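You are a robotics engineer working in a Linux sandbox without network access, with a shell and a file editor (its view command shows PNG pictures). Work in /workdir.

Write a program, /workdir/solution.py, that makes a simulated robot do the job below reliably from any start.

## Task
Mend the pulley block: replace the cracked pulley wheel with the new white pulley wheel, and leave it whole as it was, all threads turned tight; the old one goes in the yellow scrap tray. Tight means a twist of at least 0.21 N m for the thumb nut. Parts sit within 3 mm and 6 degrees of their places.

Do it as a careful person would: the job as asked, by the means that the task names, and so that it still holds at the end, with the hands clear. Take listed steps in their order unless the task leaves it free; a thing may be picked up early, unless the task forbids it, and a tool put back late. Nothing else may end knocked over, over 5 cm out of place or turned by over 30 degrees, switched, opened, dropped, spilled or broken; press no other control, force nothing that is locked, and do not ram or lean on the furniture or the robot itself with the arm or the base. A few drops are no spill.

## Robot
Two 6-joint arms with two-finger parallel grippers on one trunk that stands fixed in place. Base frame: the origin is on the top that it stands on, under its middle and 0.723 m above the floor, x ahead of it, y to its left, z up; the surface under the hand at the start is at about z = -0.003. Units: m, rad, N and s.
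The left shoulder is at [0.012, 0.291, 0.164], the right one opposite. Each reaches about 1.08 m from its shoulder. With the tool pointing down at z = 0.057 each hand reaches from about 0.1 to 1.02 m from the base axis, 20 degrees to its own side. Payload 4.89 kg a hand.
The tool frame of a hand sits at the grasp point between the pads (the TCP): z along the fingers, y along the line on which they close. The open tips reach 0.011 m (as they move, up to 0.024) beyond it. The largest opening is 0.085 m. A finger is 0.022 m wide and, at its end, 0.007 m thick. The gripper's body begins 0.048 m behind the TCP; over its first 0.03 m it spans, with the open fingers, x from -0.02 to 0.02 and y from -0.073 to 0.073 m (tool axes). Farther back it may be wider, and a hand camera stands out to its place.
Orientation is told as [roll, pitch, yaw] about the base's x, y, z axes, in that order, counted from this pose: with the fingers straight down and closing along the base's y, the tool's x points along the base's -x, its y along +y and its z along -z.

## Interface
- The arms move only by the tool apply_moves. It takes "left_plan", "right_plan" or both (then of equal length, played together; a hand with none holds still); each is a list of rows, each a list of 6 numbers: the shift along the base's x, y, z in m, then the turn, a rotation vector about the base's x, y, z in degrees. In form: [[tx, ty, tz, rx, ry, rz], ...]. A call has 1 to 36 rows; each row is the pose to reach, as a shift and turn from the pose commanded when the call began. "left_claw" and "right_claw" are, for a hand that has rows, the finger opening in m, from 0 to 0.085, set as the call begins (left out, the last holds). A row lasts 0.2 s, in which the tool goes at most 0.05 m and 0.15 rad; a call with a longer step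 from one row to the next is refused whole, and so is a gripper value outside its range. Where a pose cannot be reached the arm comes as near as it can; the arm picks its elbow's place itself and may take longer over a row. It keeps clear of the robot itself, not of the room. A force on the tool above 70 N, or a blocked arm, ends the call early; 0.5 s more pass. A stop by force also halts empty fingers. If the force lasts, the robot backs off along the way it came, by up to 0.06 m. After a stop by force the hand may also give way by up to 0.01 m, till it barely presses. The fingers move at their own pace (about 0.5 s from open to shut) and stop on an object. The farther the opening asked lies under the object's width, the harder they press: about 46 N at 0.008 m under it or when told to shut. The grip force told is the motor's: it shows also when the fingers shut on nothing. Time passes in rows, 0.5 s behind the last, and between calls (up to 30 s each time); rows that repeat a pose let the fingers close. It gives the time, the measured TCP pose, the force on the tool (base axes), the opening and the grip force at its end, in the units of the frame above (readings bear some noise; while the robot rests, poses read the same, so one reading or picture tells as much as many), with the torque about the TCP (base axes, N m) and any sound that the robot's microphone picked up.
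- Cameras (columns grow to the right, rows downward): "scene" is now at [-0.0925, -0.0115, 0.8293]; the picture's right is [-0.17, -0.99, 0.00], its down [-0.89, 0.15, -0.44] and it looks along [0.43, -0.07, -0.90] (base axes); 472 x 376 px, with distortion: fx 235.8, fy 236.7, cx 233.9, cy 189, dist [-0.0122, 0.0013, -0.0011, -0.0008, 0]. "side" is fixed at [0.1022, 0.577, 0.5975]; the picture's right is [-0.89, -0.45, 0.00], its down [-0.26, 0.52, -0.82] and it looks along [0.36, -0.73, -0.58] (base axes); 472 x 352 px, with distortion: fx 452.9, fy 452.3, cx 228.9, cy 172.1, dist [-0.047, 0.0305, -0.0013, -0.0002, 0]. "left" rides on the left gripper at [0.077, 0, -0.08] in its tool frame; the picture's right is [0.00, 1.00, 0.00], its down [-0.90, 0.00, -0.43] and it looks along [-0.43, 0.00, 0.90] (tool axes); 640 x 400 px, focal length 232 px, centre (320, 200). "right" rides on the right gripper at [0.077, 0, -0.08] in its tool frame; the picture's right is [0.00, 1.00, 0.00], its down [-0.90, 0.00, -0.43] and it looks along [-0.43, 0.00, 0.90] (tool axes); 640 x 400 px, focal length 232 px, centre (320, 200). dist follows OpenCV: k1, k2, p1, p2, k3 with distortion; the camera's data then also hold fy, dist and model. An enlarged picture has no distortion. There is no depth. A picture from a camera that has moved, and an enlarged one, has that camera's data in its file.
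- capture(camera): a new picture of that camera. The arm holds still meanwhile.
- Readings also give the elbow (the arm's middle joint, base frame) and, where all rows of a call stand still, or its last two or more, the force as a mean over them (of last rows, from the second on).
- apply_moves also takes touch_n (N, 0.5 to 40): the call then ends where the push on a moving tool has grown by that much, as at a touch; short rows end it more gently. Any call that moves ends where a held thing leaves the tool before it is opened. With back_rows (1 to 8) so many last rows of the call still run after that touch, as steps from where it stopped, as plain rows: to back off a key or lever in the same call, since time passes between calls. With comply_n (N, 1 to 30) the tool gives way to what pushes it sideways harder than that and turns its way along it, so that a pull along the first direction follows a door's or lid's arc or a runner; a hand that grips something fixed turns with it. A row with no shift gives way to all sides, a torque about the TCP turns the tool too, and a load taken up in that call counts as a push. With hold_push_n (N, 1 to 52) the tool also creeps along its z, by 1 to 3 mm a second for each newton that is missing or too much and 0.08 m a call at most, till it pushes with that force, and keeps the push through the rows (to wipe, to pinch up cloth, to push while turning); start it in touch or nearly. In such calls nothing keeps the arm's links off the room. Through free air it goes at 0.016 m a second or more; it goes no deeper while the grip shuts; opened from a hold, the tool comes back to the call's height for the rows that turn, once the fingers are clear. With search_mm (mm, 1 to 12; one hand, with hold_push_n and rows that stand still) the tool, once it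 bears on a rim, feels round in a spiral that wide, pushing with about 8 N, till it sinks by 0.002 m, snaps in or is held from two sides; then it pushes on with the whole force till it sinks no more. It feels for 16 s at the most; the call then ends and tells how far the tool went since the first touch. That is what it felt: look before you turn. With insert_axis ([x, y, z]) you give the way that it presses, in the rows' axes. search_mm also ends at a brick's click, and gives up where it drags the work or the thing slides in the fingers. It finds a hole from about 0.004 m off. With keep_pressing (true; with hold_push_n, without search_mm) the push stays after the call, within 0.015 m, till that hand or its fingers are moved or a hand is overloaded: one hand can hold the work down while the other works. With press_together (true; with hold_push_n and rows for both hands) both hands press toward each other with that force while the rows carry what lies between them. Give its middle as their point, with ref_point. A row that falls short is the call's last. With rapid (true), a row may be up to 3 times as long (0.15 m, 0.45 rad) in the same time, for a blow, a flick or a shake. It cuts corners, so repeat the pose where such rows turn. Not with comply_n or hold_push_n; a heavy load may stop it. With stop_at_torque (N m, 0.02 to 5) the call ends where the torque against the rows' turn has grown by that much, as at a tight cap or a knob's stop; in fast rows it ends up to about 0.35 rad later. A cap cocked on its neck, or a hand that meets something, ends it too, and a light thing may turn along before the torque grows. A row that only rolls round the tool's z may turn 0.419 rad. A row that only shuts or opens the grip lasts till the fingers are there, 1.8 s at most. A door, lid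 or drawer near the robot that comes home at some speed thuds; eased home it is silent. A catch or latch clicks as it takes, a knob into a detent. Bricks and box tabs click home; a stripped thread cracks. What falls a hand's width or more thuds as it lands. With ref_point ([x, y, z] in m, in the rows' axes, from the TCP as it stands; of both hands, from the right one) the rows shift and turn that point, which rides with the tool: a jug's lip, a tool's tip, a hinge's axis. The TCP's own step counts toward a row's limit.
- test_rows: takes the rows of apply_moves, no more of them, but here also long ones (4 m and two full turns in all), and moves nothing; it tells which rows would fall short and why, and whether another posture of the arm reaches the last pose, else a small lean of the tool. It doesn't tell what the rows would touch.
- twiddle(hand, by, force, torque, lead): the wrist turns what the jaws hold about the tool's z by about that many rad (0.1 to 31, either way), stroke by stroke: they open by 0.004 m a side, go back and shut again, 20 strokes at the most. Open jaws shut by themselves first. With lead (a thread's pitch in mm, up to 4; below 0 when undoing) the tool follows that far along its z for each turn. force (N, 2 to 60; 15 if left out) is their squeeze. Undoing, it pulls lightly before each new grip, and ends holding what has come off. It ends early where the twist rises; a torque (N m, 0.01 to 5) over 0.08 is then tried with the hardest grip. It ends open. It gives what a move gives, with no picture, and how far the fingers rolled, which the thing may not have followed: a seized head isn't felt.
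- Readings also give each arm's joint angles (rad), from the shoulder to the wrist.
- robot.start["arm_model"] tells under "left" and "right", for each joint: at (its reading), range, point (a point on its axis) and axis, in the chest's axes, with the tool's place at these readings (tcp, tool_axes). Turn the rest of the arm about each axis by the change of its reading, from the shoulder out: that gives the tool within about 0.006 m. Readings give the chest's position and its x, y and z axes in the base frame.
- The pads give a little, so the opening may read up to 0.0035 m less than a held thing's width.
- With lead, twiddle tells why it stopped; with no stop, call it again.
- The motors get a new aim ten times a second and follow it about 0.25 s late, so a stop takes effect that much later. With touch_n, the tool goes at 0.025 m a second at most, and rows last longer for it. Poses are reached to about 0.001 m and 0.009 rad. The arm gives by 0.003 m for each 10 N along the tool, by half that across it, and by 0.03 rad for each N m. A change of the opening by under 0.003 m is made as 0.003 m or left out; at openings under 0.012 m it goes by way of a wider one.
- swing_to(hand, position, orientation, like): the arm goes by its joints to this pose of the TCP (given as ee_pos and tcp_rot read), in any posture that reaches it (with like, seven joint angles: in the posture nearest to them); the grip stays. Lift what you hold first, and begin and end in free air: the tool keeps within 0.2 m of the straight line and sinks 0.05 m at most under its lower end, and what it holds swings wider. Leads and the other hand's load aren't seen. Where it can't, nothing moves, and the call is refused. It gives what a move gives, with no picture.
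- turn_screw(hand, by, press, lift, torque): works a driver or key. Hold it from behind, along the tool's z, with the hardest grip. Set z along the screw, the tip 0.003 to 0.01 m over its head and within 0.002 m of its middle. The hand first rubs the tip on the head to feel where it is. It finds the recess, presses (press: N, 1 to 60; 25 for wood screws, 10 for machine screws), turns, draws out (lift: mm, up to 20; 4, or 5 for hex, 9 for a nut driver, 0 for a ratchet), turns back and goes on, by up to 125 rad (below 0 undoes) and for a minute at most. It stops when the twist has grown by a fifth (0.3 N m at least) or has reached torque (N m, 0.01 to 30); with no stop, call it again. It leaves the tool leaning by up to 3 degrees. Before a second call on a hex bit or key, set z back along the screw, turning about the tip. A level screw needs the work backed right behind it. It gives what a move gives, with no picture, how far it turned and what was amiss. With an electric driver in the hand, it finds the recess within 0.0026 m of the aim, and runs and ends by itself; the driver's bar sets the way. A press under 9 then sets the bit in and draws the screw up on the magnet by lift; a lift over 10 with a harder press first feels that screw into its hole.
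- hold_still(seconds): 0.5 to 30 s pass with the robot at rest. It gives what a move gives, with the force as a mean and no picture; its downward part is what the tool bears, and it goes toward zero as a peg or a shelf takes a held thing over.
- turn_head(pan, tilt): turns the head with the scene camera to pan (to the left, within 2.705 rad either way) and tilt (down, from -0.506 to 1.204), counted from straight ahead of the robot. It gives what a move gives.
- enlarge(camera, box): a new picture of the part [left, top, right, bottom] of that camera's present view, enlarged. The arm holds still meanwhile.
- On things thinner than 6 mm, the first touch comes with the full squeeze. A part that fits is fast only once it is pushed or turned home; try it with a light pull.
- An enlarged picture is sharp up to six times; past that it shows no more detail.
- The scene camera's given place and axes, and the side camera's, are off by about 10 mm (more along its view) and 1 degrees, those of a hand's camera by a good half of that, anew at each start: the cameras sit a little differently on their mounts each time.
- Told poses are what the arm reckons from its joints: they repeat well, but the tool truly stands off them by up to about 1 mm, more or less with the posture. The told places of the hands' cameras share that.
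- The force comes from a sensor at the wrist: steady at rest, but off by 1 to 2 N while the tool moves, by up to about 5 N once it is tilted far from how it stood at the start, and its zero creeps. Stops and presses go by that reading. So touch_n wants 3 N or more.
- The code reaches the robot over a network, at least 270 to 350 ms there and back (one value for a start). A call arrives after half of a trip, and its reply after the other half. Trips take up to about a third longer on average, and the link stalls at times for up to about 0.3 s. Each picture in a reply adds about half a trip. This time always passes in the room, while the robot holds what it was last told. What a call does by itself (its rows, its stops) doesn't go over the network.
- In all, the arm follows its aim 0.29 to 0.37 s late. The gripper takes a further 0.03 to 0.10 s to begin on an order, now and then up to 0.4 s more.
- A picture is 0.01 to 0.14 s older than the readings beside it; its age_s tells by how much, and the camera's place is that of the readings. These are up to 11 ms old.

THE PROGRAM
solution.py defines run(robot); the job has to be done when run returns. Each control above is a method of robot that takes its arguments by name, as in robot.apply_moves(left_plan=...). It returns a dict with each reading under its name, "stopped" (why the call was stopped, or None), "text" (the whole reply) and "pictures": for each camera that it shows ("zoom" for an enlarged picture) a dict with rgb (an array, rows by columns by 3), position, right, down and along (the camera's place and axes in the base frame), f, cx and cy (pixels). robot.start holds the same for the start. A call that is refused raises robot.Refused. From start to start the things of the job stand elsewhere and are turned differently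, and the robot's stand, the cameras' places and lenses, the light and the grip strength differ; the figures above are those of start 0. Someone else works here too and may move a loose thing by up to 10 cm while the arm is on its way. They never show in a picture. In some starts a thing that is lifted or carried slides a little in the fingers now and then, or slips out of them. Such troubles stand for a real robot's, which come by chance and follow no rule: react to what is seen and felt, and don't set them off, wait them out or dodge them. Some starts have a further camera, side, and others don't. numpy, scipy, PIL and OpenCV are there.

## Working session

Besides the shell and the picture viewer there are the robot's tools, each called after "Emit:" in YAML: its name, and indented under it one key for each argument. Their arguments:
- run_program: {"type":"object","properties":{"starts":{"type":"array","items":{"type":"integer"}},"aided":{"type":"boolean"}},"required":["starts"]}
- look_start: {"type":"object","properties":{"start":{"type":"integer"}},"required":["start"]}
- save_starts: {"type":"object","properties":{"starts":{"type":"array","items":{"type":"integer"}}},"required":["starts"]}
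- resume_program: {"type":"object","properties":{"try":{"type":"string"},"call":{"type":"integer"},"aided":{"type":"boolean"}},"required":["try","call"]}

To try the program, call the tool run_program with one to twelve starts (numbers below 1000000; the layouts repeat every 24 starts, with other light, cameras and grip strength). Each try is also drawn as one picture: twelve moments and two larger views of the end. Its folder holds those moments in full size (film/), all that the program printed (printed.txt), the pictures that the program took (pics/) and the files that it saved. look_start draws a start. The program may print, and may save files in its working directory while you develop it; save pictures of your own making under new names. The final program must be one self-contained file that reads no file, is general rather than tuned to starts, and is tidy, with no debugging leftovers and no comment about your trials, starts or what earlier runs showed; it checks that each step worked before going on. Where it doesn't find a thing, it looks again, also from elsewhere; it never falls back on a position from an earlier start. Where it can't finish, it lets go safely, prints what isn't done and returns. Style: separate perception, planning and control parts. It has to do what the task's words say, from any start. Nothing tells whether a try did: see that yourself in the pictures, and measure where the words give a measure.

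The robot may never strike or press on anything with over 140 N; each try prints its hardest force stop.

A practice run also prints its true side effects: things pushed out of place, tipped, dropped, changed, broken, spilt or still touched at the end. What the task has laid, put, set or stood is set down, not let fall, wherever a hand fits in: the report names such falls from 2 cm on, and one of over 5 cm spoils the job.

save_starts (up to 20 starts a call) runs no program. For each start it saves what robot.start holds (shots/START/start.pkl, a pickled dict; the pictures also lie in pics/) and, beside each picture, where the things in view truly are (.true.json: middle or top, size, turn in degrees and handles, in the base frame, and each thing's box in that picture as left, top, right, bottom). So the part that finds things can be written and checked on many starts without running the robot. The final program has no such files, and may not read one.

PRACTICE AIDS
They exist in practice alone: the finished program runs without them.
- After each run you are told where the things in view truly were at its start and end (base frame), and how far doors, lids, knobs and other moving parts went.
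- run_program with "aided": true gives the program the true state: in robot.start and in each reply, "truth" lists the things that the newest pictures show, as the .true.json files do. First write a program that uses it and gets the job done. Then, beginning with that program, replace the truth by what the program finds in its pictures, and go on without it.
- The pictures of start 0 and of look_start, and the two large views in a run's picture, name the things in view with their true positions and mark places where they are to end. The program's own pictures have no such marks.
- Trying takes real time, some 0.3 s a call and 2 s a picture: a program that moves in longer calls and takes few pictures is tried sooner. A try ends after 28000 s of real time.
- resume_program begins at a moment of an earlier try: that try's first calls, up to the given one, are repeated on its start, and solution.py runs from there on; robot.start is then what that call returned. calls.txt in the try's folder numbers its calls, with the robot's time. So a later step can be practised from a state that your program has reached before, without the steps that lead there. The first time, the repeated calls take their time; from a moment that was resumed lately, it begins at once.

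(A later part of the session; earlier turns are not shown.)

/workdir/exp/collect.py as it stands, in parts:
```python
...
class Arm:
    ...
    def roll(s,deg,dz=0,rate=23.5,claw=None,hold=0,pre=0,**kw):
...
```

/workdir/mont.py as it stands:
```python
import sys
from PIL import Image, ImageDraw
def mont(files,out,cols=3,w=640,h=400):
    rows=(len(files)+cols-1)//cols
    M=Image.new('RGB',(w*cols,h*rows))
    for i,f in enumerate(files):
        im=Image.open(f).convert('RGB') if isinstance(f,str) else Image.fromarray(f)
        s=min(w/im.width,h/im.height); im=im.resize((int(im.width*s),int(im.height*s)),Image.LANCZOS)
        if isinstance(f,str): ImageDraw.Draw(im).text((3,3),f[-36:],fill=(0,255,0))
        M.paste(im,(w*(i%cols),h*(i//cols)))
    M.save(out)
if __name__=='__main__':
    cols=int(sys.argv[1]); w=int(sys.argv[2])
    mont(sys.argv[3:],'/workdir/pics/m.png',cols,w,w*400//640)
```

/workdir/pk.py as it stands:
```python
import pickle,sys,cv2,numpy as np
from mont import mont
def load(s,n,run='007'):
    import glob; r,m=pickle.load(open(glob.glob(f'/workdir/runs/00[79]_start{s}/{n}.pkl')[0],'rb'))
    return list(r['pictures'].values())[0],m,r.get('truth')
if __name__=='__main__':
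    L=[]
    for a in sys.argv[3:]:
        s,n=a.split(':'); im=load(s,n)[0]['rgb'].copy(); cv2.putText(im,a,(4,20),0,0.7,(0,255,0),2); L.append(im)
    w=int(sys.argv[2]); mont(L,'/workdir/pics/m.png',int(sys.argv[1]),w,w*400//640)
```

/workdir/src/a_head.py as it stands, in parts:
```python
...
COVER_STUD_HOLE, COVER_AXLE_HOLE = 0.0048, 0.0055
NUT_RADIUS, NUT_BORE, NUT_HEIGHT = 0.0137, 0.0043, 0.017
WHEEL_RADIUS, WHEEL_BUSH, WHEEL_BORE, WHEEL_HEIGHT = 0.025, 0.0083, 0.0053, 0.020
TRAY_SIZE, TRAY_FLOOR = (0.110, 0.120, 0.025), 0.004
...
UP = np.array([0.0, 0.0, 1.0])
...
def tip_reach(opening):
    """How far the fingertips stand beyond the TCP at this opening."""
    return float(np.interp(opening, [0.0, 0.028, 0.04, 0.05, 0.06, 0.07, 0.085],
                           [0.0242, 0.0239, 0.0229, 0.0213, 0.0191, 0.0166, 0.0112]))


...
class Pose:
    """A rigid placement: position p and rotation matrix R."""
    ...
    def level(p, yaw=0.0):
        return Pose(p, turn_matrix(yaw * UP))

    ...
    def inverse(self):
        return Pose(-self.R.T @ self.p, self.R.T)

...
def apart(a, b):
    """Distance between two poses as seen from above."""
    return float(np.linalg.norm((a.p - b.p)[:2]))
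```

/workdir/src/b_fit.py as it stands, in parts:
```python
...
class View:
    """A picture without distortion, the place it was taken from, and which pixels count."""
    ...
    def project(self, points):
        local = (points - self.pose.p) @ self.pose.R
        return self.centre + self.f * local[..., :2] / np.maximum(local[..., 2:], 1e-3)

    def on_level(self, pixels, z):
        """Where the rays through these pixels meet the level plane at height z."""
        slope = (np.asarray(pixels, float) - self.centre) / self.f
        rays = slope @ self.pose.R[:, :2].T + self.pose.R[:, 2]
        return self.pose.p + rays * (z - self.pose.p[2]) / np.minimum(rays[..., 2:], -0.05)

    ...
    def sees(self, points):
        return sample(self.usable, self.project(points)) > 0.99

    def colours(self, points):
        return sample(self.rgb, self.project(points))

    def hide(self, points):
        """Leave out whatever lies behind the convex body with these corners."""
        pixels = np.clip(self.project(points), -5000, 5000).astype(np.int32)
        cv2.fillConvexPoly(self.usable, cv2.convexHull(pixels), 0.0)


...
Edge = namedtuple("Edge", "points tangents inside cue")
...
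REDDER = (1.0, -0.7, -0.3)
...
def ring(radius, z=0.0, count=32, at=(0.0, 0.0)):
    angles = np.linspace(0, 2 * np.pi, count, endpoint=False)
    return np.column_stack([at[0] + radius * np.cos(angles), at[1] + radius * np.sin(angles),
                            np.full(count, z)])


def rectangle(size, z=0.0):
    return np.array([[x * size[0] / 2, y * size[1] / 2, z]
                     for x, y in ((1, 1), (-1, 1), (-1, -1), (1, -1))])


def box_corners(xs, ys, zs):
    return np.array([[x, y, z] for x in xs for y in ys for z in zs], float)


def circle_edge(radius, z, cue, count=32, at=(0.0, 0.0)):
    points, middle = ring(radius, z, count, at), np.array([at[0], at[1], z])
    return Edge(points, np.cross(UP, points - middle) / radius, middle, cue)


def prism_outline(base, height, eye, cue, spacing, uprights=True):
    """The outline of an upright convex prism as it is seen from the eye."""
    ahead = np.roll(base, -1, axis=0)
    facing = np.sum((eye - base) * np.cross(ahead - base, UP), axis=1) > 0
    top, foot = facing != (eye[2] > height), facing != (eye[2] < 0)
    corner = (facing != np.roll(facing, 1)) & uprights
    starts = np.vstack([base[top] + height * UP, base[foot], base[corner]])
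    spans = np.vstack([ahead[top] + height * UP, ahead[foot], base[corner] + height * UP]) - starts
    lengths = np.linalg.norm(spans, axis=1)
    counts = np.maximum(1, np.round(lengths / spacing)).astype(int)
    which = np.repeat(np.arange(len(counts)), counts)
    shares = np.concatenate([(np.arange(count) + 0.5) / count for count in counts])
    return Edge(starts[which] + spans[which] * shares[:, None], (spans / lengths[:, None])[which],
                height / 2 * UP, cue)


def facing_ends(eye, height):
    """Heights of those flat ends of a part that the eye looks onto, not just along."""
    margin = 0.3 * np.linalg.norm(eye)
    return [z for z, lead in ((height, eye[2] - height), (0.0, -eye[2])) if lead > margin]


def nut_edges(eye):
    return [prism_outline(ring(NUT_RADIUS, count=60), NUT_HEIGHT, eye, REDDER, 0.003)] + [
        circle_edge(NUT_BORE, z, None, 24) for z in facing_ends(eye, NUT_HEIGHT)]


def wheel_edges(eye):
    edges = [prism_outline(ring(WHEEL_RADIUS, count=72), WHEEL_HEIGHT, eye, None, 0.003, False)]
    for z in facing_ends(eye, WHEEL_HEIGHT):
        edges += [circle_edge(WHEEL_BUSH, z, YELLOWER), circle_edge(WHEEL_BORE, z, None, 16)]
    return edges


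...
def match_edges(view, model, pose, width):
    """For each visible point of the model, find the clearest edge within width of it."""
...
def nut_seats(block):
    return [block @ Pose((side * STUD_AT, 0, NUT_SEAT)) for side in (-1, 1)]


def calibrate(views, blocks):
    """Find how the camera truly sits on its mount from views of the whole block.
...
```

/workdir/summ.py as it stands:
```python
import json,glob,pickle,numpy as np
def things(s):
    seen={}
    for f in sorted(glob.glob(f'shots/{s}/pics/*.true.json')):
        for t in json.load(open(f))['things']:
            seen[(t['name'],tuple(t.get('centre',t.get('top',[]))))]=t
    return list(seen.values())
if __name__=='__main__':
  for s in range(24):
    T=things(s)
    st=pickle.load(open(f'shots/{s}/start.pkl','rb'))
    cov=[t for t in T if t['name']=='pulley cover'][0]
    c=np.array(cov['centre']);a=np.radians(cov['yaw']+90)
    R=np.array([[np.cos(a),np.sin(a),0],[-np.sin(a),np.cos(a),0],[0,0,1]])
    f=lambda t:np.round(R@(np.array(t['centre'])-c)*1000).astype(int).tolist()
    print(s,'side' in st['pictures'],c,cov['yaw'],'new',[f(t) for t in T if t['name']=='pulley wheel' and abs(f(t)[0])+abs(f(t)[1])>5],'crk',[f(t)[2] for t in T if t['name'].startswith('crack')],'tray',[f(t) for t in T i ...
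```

View /workdir/pics/m.png

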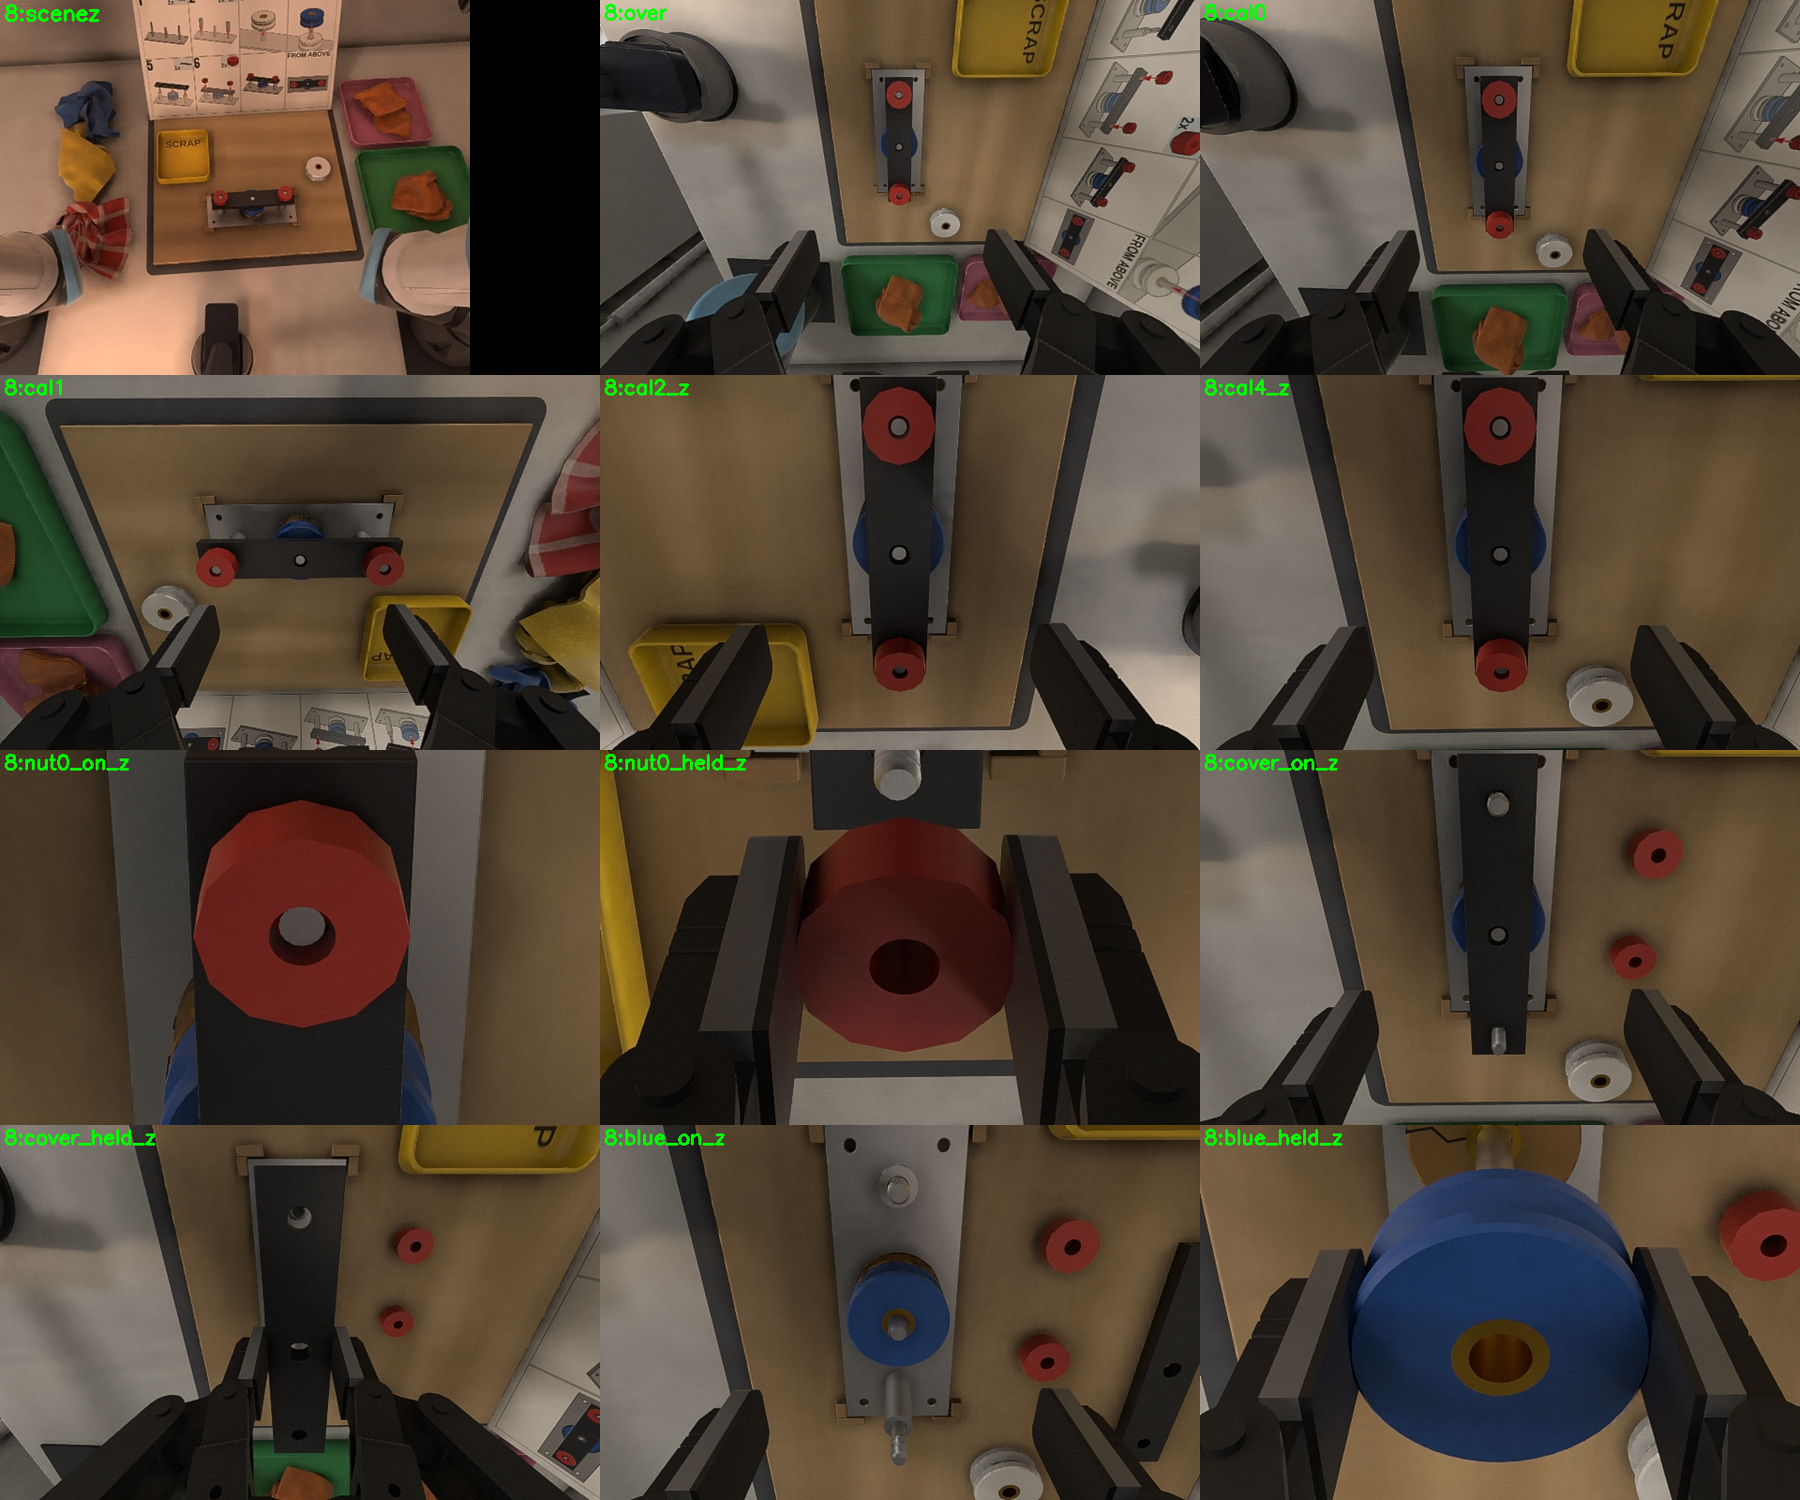

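```bash
cd /workdir && cat > t_fit.py <<'EOF'
import glob,numpy as np,time,sys
exec(open('src/a_head.py').read()+open('src/b_fit.py').read())
from pk import load
from summ import things
from mont import mont
S=[1,2,4,5,6,8,9,11,13,14,16,17,20,23]
def true_block(s):
    c=[t for t in things(s) if t['name']=='pulley cover'][0]
    return Pose.level(np.array(c['centre'])-[0,0,0.052],np.radians(c['yaw']))
def finger_bodies(opening):
    tip, half = -tip_reach(opening), opening/2
    out=[]
    for side in (-1,1):
        out.append(box_corners((-0.013,0.013),side*np.array([half-0.001,half+0.011]),(tip-0.002,tip+0.04)))
        out.append(np.vstack([box_corners((-0.016,0.016),side*np.array([half+0.006,half+0.02]),(tip+0.02,)),box_corners((-0.022,0.022),side*np.array([0.008,half+0.04]),(0.05,0.07)),box_corners((-0.022,0.022),side*np.array([half,half+0.036]),(tip+0.042,))]))
    return out
def view_of(s,name,corr=None):
    pic,m,tr=load(s,name); v=View(pic,corr)
    v.hand=Pose(m['left_ee_pos'],Rotation.from_euler('xyz',m['left_tcp_rot']).as_matrix())
    for b in finger_bodies(m['left_grip_width']): v.hide(v.hand(b))
    v.truth=tr; v.raw=pic['rgb']
    return v
def draw(v,items,gain=1.4):
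    im=np.clip(v.raw*gain,0,255).astype(np.uint8)
    im=cv2.resize(im,None,fx=2,fy=2,interpolation=cv2.INTER_CUBIC)
    cs,_=cv2.findContours(cv2.resize((v.usable<0.5).astype(np.uint8),None,fx=2,fy=2),cv2.RETR_LIST,cv2.CHAIN_APPROX_SIMPLE); cv2.drawContours(im,cs,-1,(255,0,255),1)
    for model,pose in items:
        for e in model(pose.inverse()(v.pose.p)):
            for u in v.project(pose(e.points)):
                if abs(u).max()<3000: cv2.circle(im,tuple(np.round((u*2+0.5)*16).astype(int).tolist()),24,(0,255,0),-1,cv2.LINE_AA,4)
    return im
if __name__=='__main__':
    for s in S:
        t=time.time()
        B=true_block(s)
        vs=[view_of(s,f'cal{i}') for i in (0,1,2,3,4,5)]
        corr,blk,res=calibrate(vs,[B]*6)
        print(s,'corr',np.round(corr.p*1000,1),np.round(np.degrees(Rotation.from_matrix(corr.R).as_rotvec()),2),'err',np.round((blk.p-B.p)*1000,2),round(np.degrees(blk.yaw-B.yaw),2),'res',round(res*1000,3),round(time.time()-t,2))
        if s==8:
            mont([draw(v,[(nut_edges,q) for q in nut_seats(blk)]+[(plate_edges,blk)]) for v in [vs[0],vs[1],view_of(s,'cal4_z',corr),view_of(s,'bare_z',corr)]],'pics/m.png',2,960,600)
EOF
python3 t_fit.py
```

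```text
1 corr [ 3.9 -6.9 -3.3] [-0.25  0.09 -0.51] err [ 0.39  0.52 -3.23] 0.09 res 0.405 0.19
2 corr [4.6 2.2 1. ] [-0.41 -0.62  0.11] err [ 0.8   0.44 -5.75] -0.78 res 0.789 0.18
4 corr [5.3 4.1 2. ] [ 0.06  0.08 -0.43] err [-0.41  0.44 -0.45] -0.38 res 0.385 0.17
5 corr [0. 0. 0.] [0. 0. 0.] err [0. 0. 0.] 0.0 res inf 0.15
6 corr [ 2.4 -4.7 -2.3] [-0.44 -0.15 -0.23] err [0.76 0.46 3.33] 0.69 res 0.388 0.18
8 corr [-1.8  2.6  1.3] [-0.1   0.74 -0.01] err [ 0.2  -0.19  3.44] 0.54 res 0.342 0.17
9 corr [-2.1  2.1  1. ] [-0.07 -0.4   0.19] err [-0.06  0.29 -0.29] -0.53 res 0.381 0.19
11 corr [ 2.7 -3.4 -1.6] [ 0.46  0.11 -0.19] err [-0.25 -0.21 -6.15] -0.41 res 0.36 0.18
13 corr [-0.6 -7.9 -3.8] [-0.43  0.96  0.07] err [-0.29  0.77 -3.95] -0.29 res 0.292 0.21
14 corr [2.6 0.  0. ] [-0.01 -0.03  0.54] err [-0.36  0.82 -6.26] -0.51 res 0.404 0.2
16 corr [3.3 3.3 1.6] [-0.65 -0.18 -0.25] err [-0.12 -0.19  1.59] -0.49 res 0.366 0.18
17 corr [3.8 7.  3.4] [ 0.55 -1.72  0.9 ] err [ 0.46 -0.27 -1.25] -0.81 res 0.543 0.18
20 corr [1.3 2.4 1.2] [-0.36  0.56  0.55] err [-0.69 -0.26  4.08] 0.29 res 0.424 0.2
23 corr [-1.3 -0.1 -0. ] [-0.04  0.05  0.12] err [ 0.56 -0.1   1.48] 0.76 res 0.362 0.19
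```

View /workdir/pics/m.png

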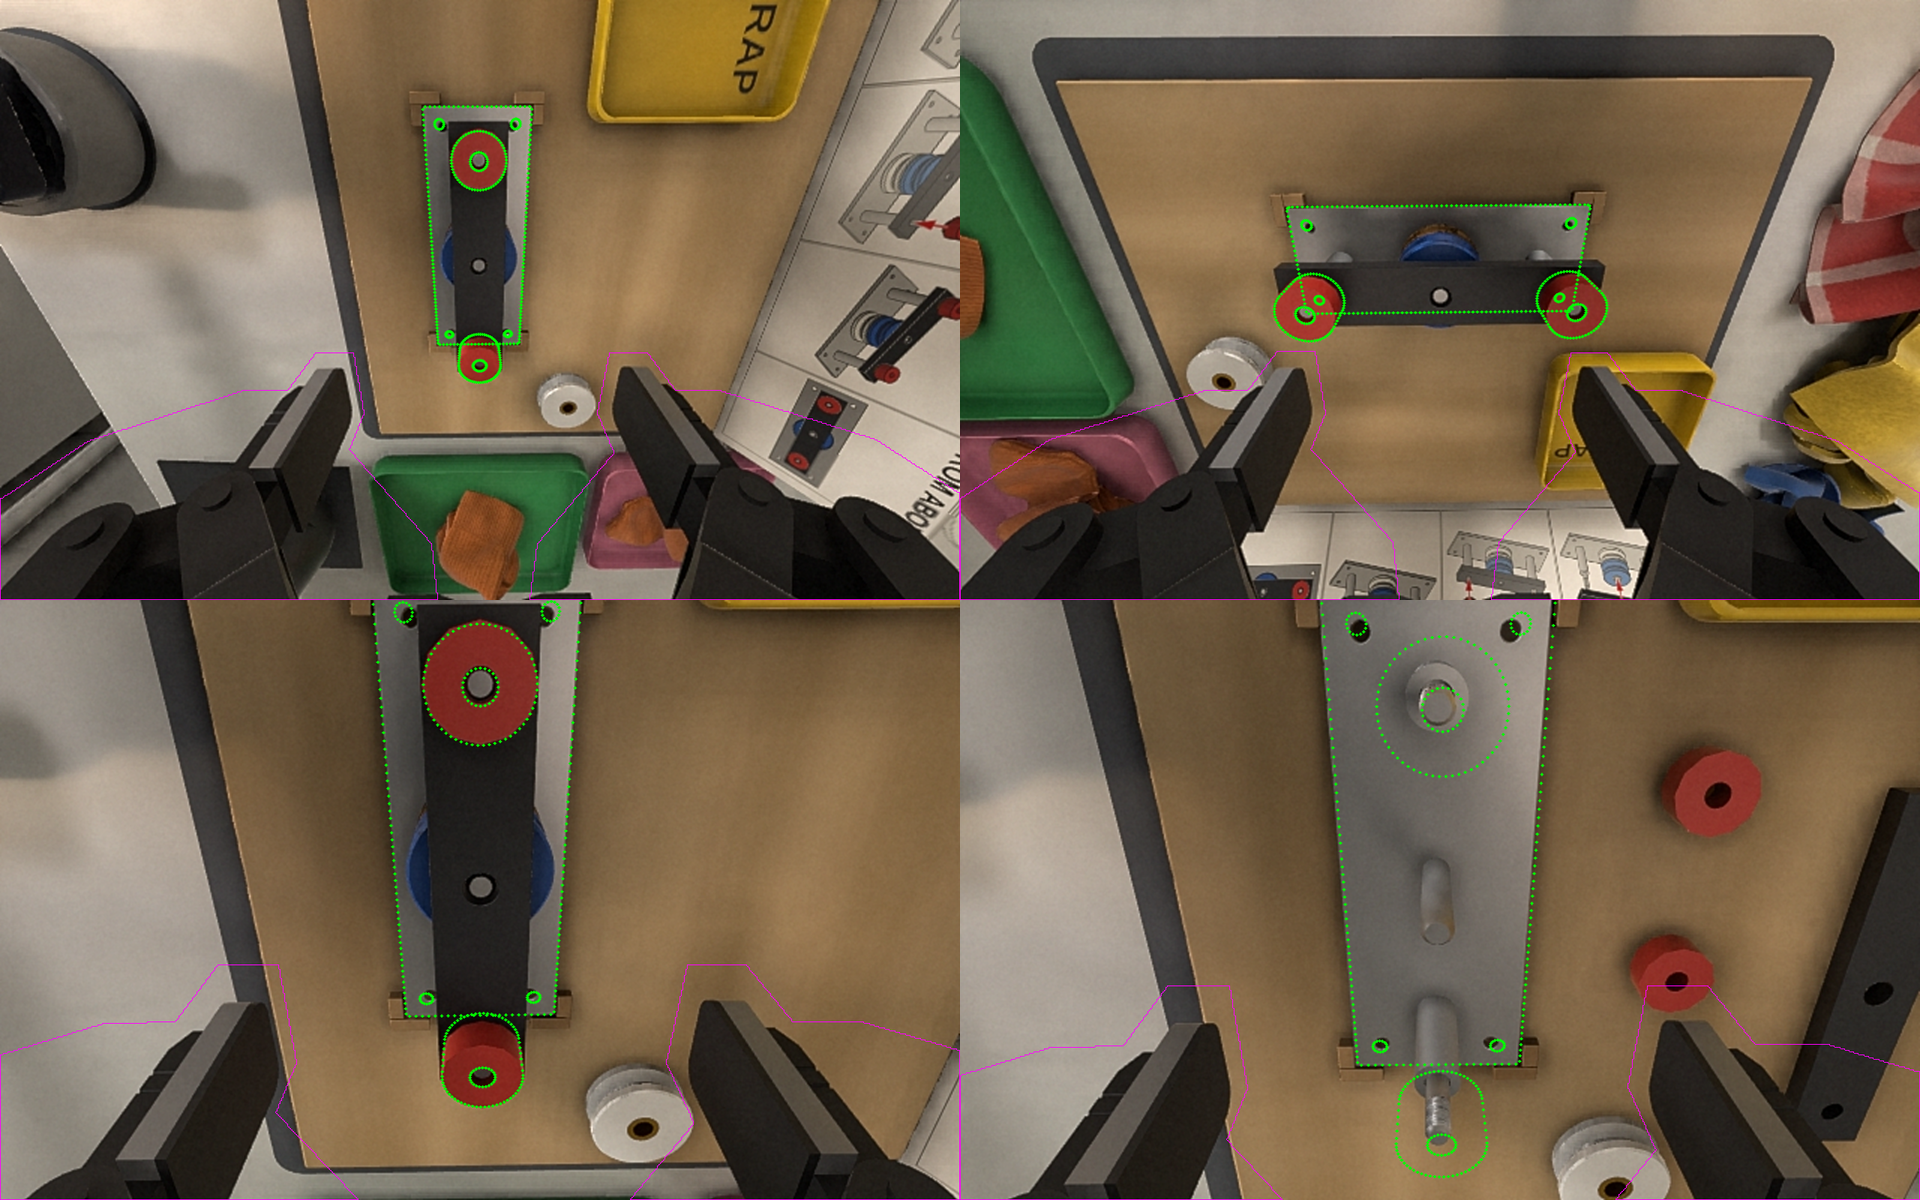

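```bash
cd /workdir && cat > t_dim.py <<'EOF'
from t_fit import *
def outline(model): return lambda eye: model(eye)[:1]
def truth(v,name,near=None):
    L=[t for t in v.truth if t['name'].startswith(name)]
    if near is not None: L.sort(key=lambda t:np.linalg.norm(np.array(t['centre'])-near))
    t=L[0]; return Pose.level(np.r_[t['centre'][:2],t['foot_top_z'][0]],np.radians(t.get('yaw',0) or 0))
def ortho(v,pose,z,w,h,res):
    X,Y=np.meshgrid(np.arange(-w,w+res/2,res),np.arange(-h,h+res/2,res))
    im=v.colours(pose(np.dstack([X,Y,np.full_like(X,z)]))); im=np.clip(im*1.8,0,255).astype(np.uint8)
    return im,X,Y
def circ(v,pose,z,r,at,cue=None):
    at=np.array(at,float)
    for w in (0.002,0.0012,0.0008,0.0005):
        m=match_edges(v,lambda e:[circle_edge(r,z,cue,48,at)],pose,w)
        P=pose.inverse(); o=P(v.pose.p); d=P(v.on_level(m.pixels,pose.p[2]))-o; q=o+d*((z-o[2])/d[:,2:])
        q=q[m.contrast>0.03]
        for it in range(3):
            A=np.c_[2*q[:,:2],np.ones(len(q))]; x=np.linalg.lstsq(A,(q[:,:2]**2).sum(1),rcond=None)[0]; at=x[:2]; r=np.sqrt(x[2]+at@at)
            e=abs(np.linalg.norm(q[:,:2]-at,axis=1)-r); q=q[e<=np.percentile(e,85)]
    return np.round(np.r_[at,r]*1000,2)
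if __name__=='__main__':
  print(set(t['name'] for t in load(8,'over')[2]))
  for s in (1,8,9,14):
    B=true_block(s)
    vs=[view_of(s,f'cal{i}') for i in (0,1,2,3,4,5)]
    corr,blk,res=calibrate(vs,[B]*6)
    corr=Pose(corr.p+vs[0].told.R.T@(UP*(B.p[2]-blk.p[2])),corr.R)
    print(s,'f',vs[0].f,vs[0].centre, [k for k in load(s,'cal0')[0].keys()])
    v=view_of(s,'bare_z',corr); f=fit([v],outline(plate_edges),B,SHIFT_TURN); print(' plate',np.round((f.pose.p-B.p)*1000,1),f.score,[circ(v,f.pose,0.005,0.003,h[:2],DARKER) for h in rectangle((0.158,0.048))])
    v=view_of(s,'cover_down_z',corr); T=truth(v,'pulley cover'); f=fit([v],outline(cover_edges),T,SHIFT_TURN); print(' cover',np.round((f.pose.p-T.p)*1000,1),f.score,[circ(v,f.pose,0.01,0.005,(x,0)) for x in (-0.062,0,0.062)])
    v=view_of(s,'blue_down_z',corr); T=truth(v,'pulley wheel',v.hand.p); f=fit([v],outline(wheel_edges),T,SHIFT); print(' wheel',np.round((f.pose.p-T.p)*1000,1),f.score,circ(v,f.pose,0.02,0.0083,(0,0),YELLOWER),circ(v,f.pose,0.02,0.0053,(0,0)))
    v=view_of(s,'nut0_down_z',corr); T=truth(v,'thumb nut',v.hand.p); f=fit([v],outline(nut_edges),T,SHIFT); print(' nut',np.round((f.pose.p-T.p)*1000,1),f.score,circ(v,f.pose,0.017,0.0043,(0,0)))
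EOF
python3 t_dim.py
```

```text
{'cracked pulley wheel', 'sock tray', 'pulley block board', 'pulley plate', 'thumb nut', 'pulley block leaflet', 'distance sleeve', 'scrap tray', 'orange sock', 'pulley wheel', 'pulley cover', 'yellow scrap tray'}
1 f 232.3 [319.5 199.5] ['position', 'right', 'down', 'along', 'f', 'cx', 'cy', 'age_s', 'rgb']
 plate [0.3 1.  0.2] 0.963855421686747 [array([77.76, 22.94,  2.69]), array([-78.05,  22.96,   3.1 ]), array([-78.2 , -22.83,   2.99]), array([ 77.73, -22.96,   2.68])]
 cover [ 0.5  0.1 -1.7] 1.0 [array([-6.274e+01, -5.000e-02,  4.380e+00]), array([-0.11, -0.16,  5.52]), array([62.19, -0.19,  4.33])]
 wheel [ 0.2 -1.2 -3.4] 1.0 [0.3  0.07 8.08] [0.33 0.07 5.21]
 nut [ 0.6 -3.9 -7.8] 0.7638888888888888 [-0.02  0.87  4.49]
8 f 232.3 [319.5 199.5] ['position', 'right', 'down', 'along', 'f', 'cx', 'cy', 'age_s', 'rgb']
 plate [-0.7 -0.8 -0. ] 0.9574468085106383 [array([77.75, 22.99,  2.82]), array([-78.55,  23.02,   3.13]), array([-78.62, -22.9 ,   3.02]), array([ 77.68, -23.12,   2.82])]
 cover [0.4 0.3 0.4] 0.9935064935064936 [array([-62.64,  -0.1 ,   4.39]), array([-0.04, -0.25,  5.52]), array([62.02, -0.12,  4.58])]
 wheel [ 0.6 -0.9 -1.6] 0.9861111111111112 [0.25 0.06 8.09] [0.28 0.05 5.23]
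 nut [ 0.6 -3.3 -5.4] 0.8194444444444444 [-0.18  0.82  4.5 ]
9 f 232.3 [319.5 199.5] ['position', 'right', 'down', 'along', 'f', 'cx', 'cy', 'age_s', 'rgb']
 plate [-0.6 -0.3 -0.6] 0.9574468085106383 [array([77.7 , 23.08,  2.97]), array([-78.68,  23.16,   3.25]), array([-78.75, -22.98,   3.19]), array([ 77.7 , -23.01,   2.95])]
 cover [-0.7  0.7  0.2] 1.0 [array([-61.9 ,  -0.15,   5.13]), array([-0.2 , -0.09,  5.86]), array([62.08, -0.07,  4.54])]
 wheel [-0.6 -0.2 -1.7] 0.9861111111111112 [0.28 0.08 8.11] [0.3  0.08 5.19]
 nut [-0.6 -3.5 -5.2] 0.7916666666666666 [0.05 0.79 4.49]
14 f 232.3 [319.5 199.5] ['position', 'right', 'down', 'along', 'f', 'cx', 'cy', 'age_s', 'rgb']
 plate [-0.3  0.9 -0.5] 0.958041958041958 [array([77.79, 23.13,  2.97]), array([-78.48,  23.06,   3.14]), array([-78.5 , -22.96,   3.08]), array([ 77.7 , -23.07,   2.85])]
 cover [-0.   0.7  0.2] 1.0 [array([-62.34,   0.  ,   4.52]), array([ 0.02, -0.16,  5.73]), array([62.09, -0.19,  4.57])]
 wheel [ 0.3 -0.8 -2. ] 1.0 [0.35 0.03 8.09] [0.35 0.01 5.21]
 nut [ 0.2 -2.5 -4.8] 0.8194444444444444 [0.   0.69 4.46]
```

```bash
cd /workdir && sed -i 's/PLATE_HOLE, PLATE_HOLE_AT = .*/PLATE_HOLE, PLATE_HOLE_AT = 0.003, (0.078, 0.023)/; s/COVER_STUD_HOLE, COVER_AXLE_HOLE = .*/COVER_STUD_HOLE, COVER_AXLE_HOLE = 0.0045, 0.0055/; s/0.025, 0.0083, 0.0053, 0.020/0.025, 0.008, 0.0052, 0.020/' src/a_head.py && cat > t_dim2.py <<'EOF'
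from t_dim import *
L=[]
for s in (8,14):
    B=true_block(s)
    vs=[view_of(s,f'cal{i}') for i in (0,1,2,3,4,5)]
    corr,blk,res=calibrate(vs,[B]*6)
    corr=Pose(corr.p+vs[0].told.R.T@(UP*(B.p[2]-blk.p[2])),corr.R)
    for n in ('nut0_down_z','nut0_on_z'):
        v=view_of(s,n,corr); T=truth(v,'thumb nut',v.hand.p); f=fit([v],nut_edges,T,SLIDE); print(np.round((f.pose.p-T.p)*1000,2),f.score); L.append(draw(v,[(nut_edges,f.pose)])[:,240:1040])
    v=view_of(s,'blue_down_z',corr); T=truth(v,'pulley wheel',v.hand.p); f=fit([v],wheel_edges,T,SLIDE); print(np.round((f.pose.p-T.p)*1000,2),f.score); L.append(draw(v,[(wheel_edges,f.pose)])[:,240:1040])
mont(L,'pics/m.png',3,600,600)
EOF
python3 t_dim2.py
```

```text
[0.02 0.06 0.  ] 0.7604166666666666
[ 0.66 -0.68  0.  ] 0.78125
[ 0.59 -0.48  0.  ] 0.85
[0.25 0.41 0.  ] 0.7708333333333334
[0.37 0.45 0.  ] 0.7395833333333334
[ 0.33 -0.25  0.  ] 0.7916666666666666
```

View /workdir/pics/m.png

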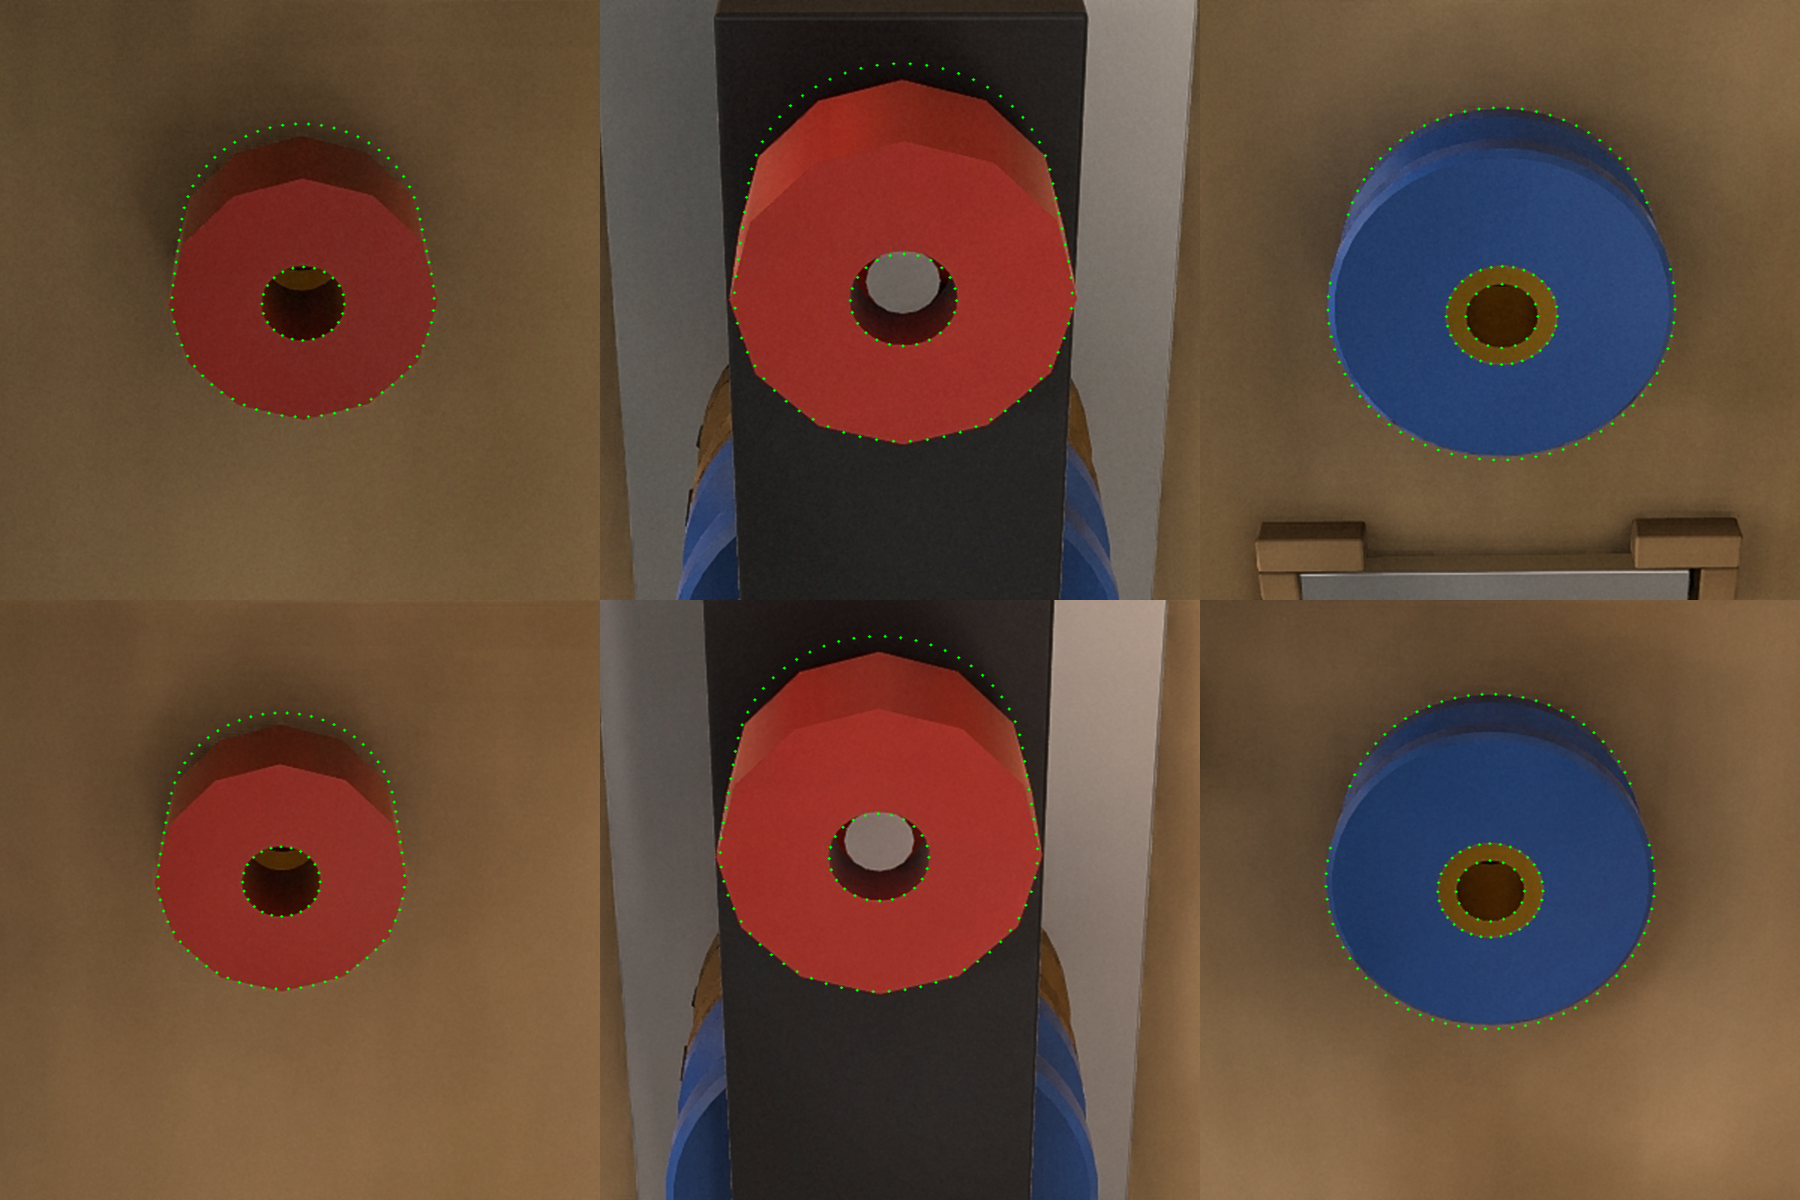

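```bash
cd /workdir && python3 - <<'EOF'
s=open('src/b_fit.py').read()
old=s[s.index('def prism_outline'):s.index('def facing_ends')]
new='''def prism_outline(base, height, eye, cue, spacing, uprights=True):
    """The outline of an upright convex prism as it is seen from the eye."""
    ahead, rise, floor = np.roll(base, -1, axis=0), height * UP, base[0, 2]
    facing = np.sum((eye - base) * np.cross(ahead - base, UP), axis=1) > 0
    top, foot = facing != (eye[2] > floor + height), facing != (eye[2] < floor)
    corner = (facing != np.roll(facing, 1)) & uprights
    starts = np.vstack([base[top] + rise, base[foot], base[corner]])
    spans = np.vstack([ahead[top] + rise, ahead[foot], base[corner] + rise]) - starts
    lengths = np.linalg.norm(spans, axis=1)
    counts = np.maximum(1, np.round(lengths / spacing)).astype(int)
    which = np.repeat(np.arange(len(counts)), counts)
    shares = np.concatenate([(np.arange(count) + 0.5) / count for count in counts])
    return Edge(starts[which] + spans[which] * shares[:, None], (spans / lengths[:, None])[which],
                base.mean(axis=0) + rise / 2, cue)


'''
s=s.replace(old,new)
s=s.replace('''    return [prism_outline(ring(NUT_RADIUS, count=60), NUT_HEIGHT, eye, REDDER, 0.003)] + [''','''    knob = ring(NUT_RADIUS, NUT_COLLAR, 60)
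    return [prism_outline(knob, NUT_HEIGHT - NUT_COLLAR, eye, REDDER, 0.003)] + [''')
s=s.replace('''    edges = [prism_outline(ring(WHEEL_RADIUS, count=72), WHEEL_HEIGHT, eye, None, 0.003, False)]''','''    rim = ring(WHEEL_RADIUS, WHEEL_CHAMFER, 72)
    edges = [prism_outline(rim, WHEEL_HEIGHT - 2 * WHEEL_CHAMFER, eye, None, 0.003, False)]''')
open('src/b_fit.py','w').write(s)
s=open('src/a_head.py').read()
s=s.replace('NUT_RADIUS, NUT_BORE, NUT_HEIGHT = 0.0137, 0.0043, 0.017','NUT_RADIUS, NUT_BORE, NUT_HEIGHT, NUT_COLLAR = 0.0137, 0.0043, 0.017, 0.003')
s=s.replace('WHEEL_RADIUS, WHEEL_BUSH, WHEEL_BORE, WHEEL_HEIGHT = 0.025, 0.008, 0.0052, 0.020','WHEEL_RADIUS, WHEEL_BUSH, WHEEL_BORE = 0.025, 0.008, 0.0052\nWHEEL_HEIGHT, WHEEL_CHAMFER = 0.020, 0.0008')
open('src/a_head.py','w').write(s)
EOF
python3 t_dim.py; python3 t_fit.py
```

```text
{'pulley wheel', 'pulley cover', 'pulley plate', 'scrap tray', 'distance sleeve', 'sock tray', 'orange sock', 'thumb nut', 'cracked pulley wheel', 'yellow scrap tray', 'pulley block leaflet', 'pulley block board'}
1 f 232.3 [319.5 199.5] ['position', 'right', 'down', 'along', 'f', 'cx', 'cy', 'age_s', 'rgb']
 plate [0.3 0.9 0.1] 0.963855421686747 [array([77.76, 22.92,  2.7 ]), array([-78.02,  23.01,   3.11]), array([-78.17, -22.86,   3.  ]), array([ 77.65, -22.97,   2.67])]
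 cover [ 0.5  0.  -1.8] 1.0 [array([-6.268e+01, -5.000e-02,  4.380e+00]), array([-0.02, -0.16,  5.52]), array([62.21, -0.19,  4.32])]
 wheel [ 0.2 -0.6 -1.5] 1.0 [0.13 0.03 7.98] [0.16 0.04 5.15]
 nut [ 0.6 -1.3 -3.6] 0.9857142857142858 [0.05 0.34 4.37]
8 f 232.3 [319.5 199.5] ['position', 'right', 'down', 'along', 'f', 'cx', 'cy', 'age_s', 'rgb']
 plate [-0.7 -0.8 -0.2] 0.9574468085106383 [array([77.78, 22.98,  2.82]), array([-78.42,  23.03,   3.14]), array([-78.49, -22.91,   3.03]), array([ 77.72, -23.12,   2.82])]
 cover [0.4 0.2 0.1] 0.9935064935064936 [array([-62.61,  -0.09,   4.39]), array([ 0.05, -0.25,  5.5 ]), array([62.04, -0.12,  4.58])]
 wheel [ 0.6 -0.5 -0.1] 0.9861111111111112 [0.09 0.04 8.  ] [0.11 0.03 5.16]
 nut [ 0.2 -1.2 -1.8] 1.0 [-0.06  0.32  4.39]
9 f 232.3 [319.5 199.5] ['position', 'right', 'down', 'along', 'f', 'cx', 'cy', 'age_s', 'rgb']
 plate [-0.6 -0.4 -0.8] 0.9574468085106383 [array([77.71, 23.08,  2.97]), array([-78.67,  23.16,   3.25]), array([-78.74, -22.98,   3.19]), array([ 77.7 , -22.99,   2.95])]
 cover [-0.8  0.5 -0. ] 1.0 [array([-61.91,  -0.15,   5.13]), array([-0.19, -0.09,  5.86]), array([62.13, -0.07,  4.53])]
 wheel [-0.6  0.2 -0.3] 1.0 [0.09 0.04 8.02] [0.11 0.04 5.13]
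 nut [-0.4 -1.4 -1.7] 1.0 [-0.06  0.31  4.39]
14 f 232.3 [319.5 199.5] ['position', 'right', 'down', 'along', 'f', 'cx', 'cy', 'age_s', 'rgb']
 plate [-0.3  0.7 -0.7] 0.951048951048951 [array([77.8 , 23.12,  2.97]), array([-78.46,  23.06,   3.14]), array([-78.49, -22.96,   3.08]), array([ 77.7 , -23.08,   2.85])]
 cover [-0.   0.5 -0. ] 1.0 [array([-6.233e+01,  1.000e-02,  4.520e+00]), array([ 0.03, -0.16,  5.73]), array([62.09, -0.19,  4.57])]
 wheel [ 0.3 -0.2 -0.4] 0.9722222222222222 [0.17 0.04 7.99] [0.18 0.02 5.15]
 nut [ 0.2 -0.9 -2. ] 1.0 [-0.02  0.29  4.38]
1 corr [ 3.7 -6.3 -3. ] [-0.1   0.16 -0.46] err [ 0.45  0.48 -3.47] 0.07 res 0.302 0.18
2 corr [4.1 1.8 0.9] [-0.53 -0.44 -0.07] err [ 0.88  0.45 -6.58] -0.51 res 0.51 0.19
4 corr [4.5 4.4 2.1] [ 0.13  0.32 -0.83] err [-0.42  0.53 -0.2 ] 0.08 res 0.338 0.17
5 corr [0. 0. 0.] [0. 0. 0.] err [0. 0. 0.] 0.0 res inf 0.15
6 corr [ 2.5 -4.2 -2. ] [-0.32 -0.19 -0.07] err [0.75 0.47 3.26] 0.53 res 0.287 0.18
8 corr [-1.5  3.1  1.5] [-0.    0.67  0.13] err [ 0.23 -0.15  3.41] 0.37 res 0.258 0.18
9 corr [-2.1  2.3  1.1] [-0.06 -0.41  0.25] err [-0.05  0.26 -0.12] -0.59 res 0.232 0.17
11 corr [ 2.6 -3.1 -1.5] [ 0.5   0.12 -0.14] err [-0.25 -0.17 -6.02] -0.47 res 0.243 0.18
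13 corr [-0.4 -7.8 -3.7] [-0.37  0.92  0.05] err [-0.31  0.83 -4.08] -0.3 res 0.268 0.17
14 corr [2.6 0.3 0.1] [ 0.   -0.06  0.62] err [-0.34  0.78 -6.12] -0.6 res 0.257 0.18
16 corr [3.  3.5 1.7] [-0.6  -0.1  -0.32] err [-0.1  -0.18  1.64] -0.43 res 0.277 0.18
17 corr [2.1 4.2 2. ] [-0.62 -1.19  0.15] err [ 0.49 -0.14 -0.02] 0.04 res 0.228 0.17
20 corr [1.2 3.  1.4] [-0.25  0.56  0.66] err [-0.63 -0.26  4.07] 0.18 res 0.272 0.17
23 corr [-1.1  0.2  0.1] [ 0.   -0.01  0.25] err [ 0.57 -0.15  1.58] 0.61 res 0.295 0.18
```

```bash
cd /workdir && sed -i 's/NUT_COLLAR = 0.0137/NUT_COLLAR = 0.0135/' src/a_head.py && grep -h "^zb" runs/00[79]_start*/printed.txt | awk '{print $2-substr($3,2)+0.047}' | xargs printf "%.4f " ; echo; cat > t_col2.py <<'EOF'
from t_dim import *
import os,pickle
def ab(c):
    c=np.log(c+6); return np.stack([c[...,0]-c[...,1],c[...,1]-c[...,2],c.mean(-1)],-1)
rows={}
for s in S:
    B=true_block(s)
    d=glob.glob(f'runs/00[79]_start{s}')[0]
    for n in ('over','cal0','cal1','cal2','over2','over3','over4','nut0_down','nut0_down_z','nut1_held2_z','cover_down','cover_down_z','cover_held2_z','blue_down','blue_down_z','blue_held2_z','old_on','old_on_z','old_held_z','old_held2_z','old_down','old_down_z','new_pre','new_pre_z','new_held3_z','new_in_z','bare'):
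        if not os.path.exists(f'{d}/{n}.pkl'): continue
        if s in (4,6,16,20,23) and n[:3] not in ('cal',) and n!='over': continue
        if s in (2,5,11,13,17) and (n[:3]=='new' or n=='over4'): continue
        v=view_of(s,n)
        med=np.median(ab(v.rgb[v.usable>0.5])[:,2])
        def add(k,P):
            ok=v.sees(P)
            if ok.mean()<0.6: return
            c=np.median(ab(v.colours(P))[ok],axis=0)-[0,0,med]
            if k=='wheel': k='blue' if c[1]<-0.2 else 'white'
            rows.setdefault((k,'z' if n.endswith('_z') else 'w'),[]).append((c,s,n))
        add('wood',B(ring(0.02,0,16,(0.0,-0.07))))
        for t in v.truth:
            if 'centre' not in t: continue
            T=Pose.level(np.r_[t['centre'][:2],t['foot_top_z'][0]],np.radians(t.get('yaw',0) or 0))
            onblock=apart(T,B)<0.01 and T.p[2]-B.p[2]<0.03
            if t['name']=='thumb nut': add('nut',T(ring(0.009,0.017)))
            if t['name']=='pulley cover': add('cover',T(np.c_[np.linspace(-.04,.04,30),np.zeros(30),np.full(30,.01)]))
            if t['name']=='pulley wheel' and (not onblock or n=='new_in_z'): add('wheel',T(ring(0.017,0.02)))
            if t['name'].startswith('crack') and (not onblock or n.startswith('old_on')): add('brown',T(ring(0.017,0.02)))
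            if t['name']=='scrap tray': add('tray',T(ring(0.04,0.004)))
for k in sorted(rows):
    x=np.array([r[0] for r in rows[k]]); print(k,len(x),'a',np.round(np.percentile(x[:,0],[0,5,50,95,100]),2),'b',np.round(np.percentile(x[:,1],[0,5,50,95,100]),2),'l',np.round(np.percentile(x[:,2],[0,5,50,95,100]),2))
im=np.full((900,900,3),255,np.uint8)
cols=dict(wood=(200,160,100),nut=(255,0,0),cover=(0,0,0),blue=(0,0,255),white=(0,200,200),brown=(150,0,150),tray=(0,200,0))
for x in np.arange(-1,1.6,0.25): cv2.line(im,(int(300+x*350),0),(int(300+x*350),900),(225,225,225) if x else (0,0,0)); cv2.line(im,(0,int(600-x*350)),(900,int(600-x*350)),(225,225,225) if x else (0,0,0))
for k in rows:
    for c,s,n in rows[k]: cv2.circle(im,(int(300+c[0]*350),int(600-c[1]*350)),3,cols[k[0]],-1 if k[1]=='w' else 1)
mont([im],'pics/m.png',1,900,900)
EOF
python3 t_col2.py
```

```text
0.0005 0.0005 -0.0001 -0.0003 Traceback (most recent call last):
  File "/workdir/t_col2.py", line 24, in <module>
    T=Pose.level(np.r_[t['centre'][:2],t['foot_top_z'][0]],np.radians(t.get('yaw',0) or 0))
                                       ~^^^^^^^^^^^^^^
KeyError: 'foot_top_z'
```

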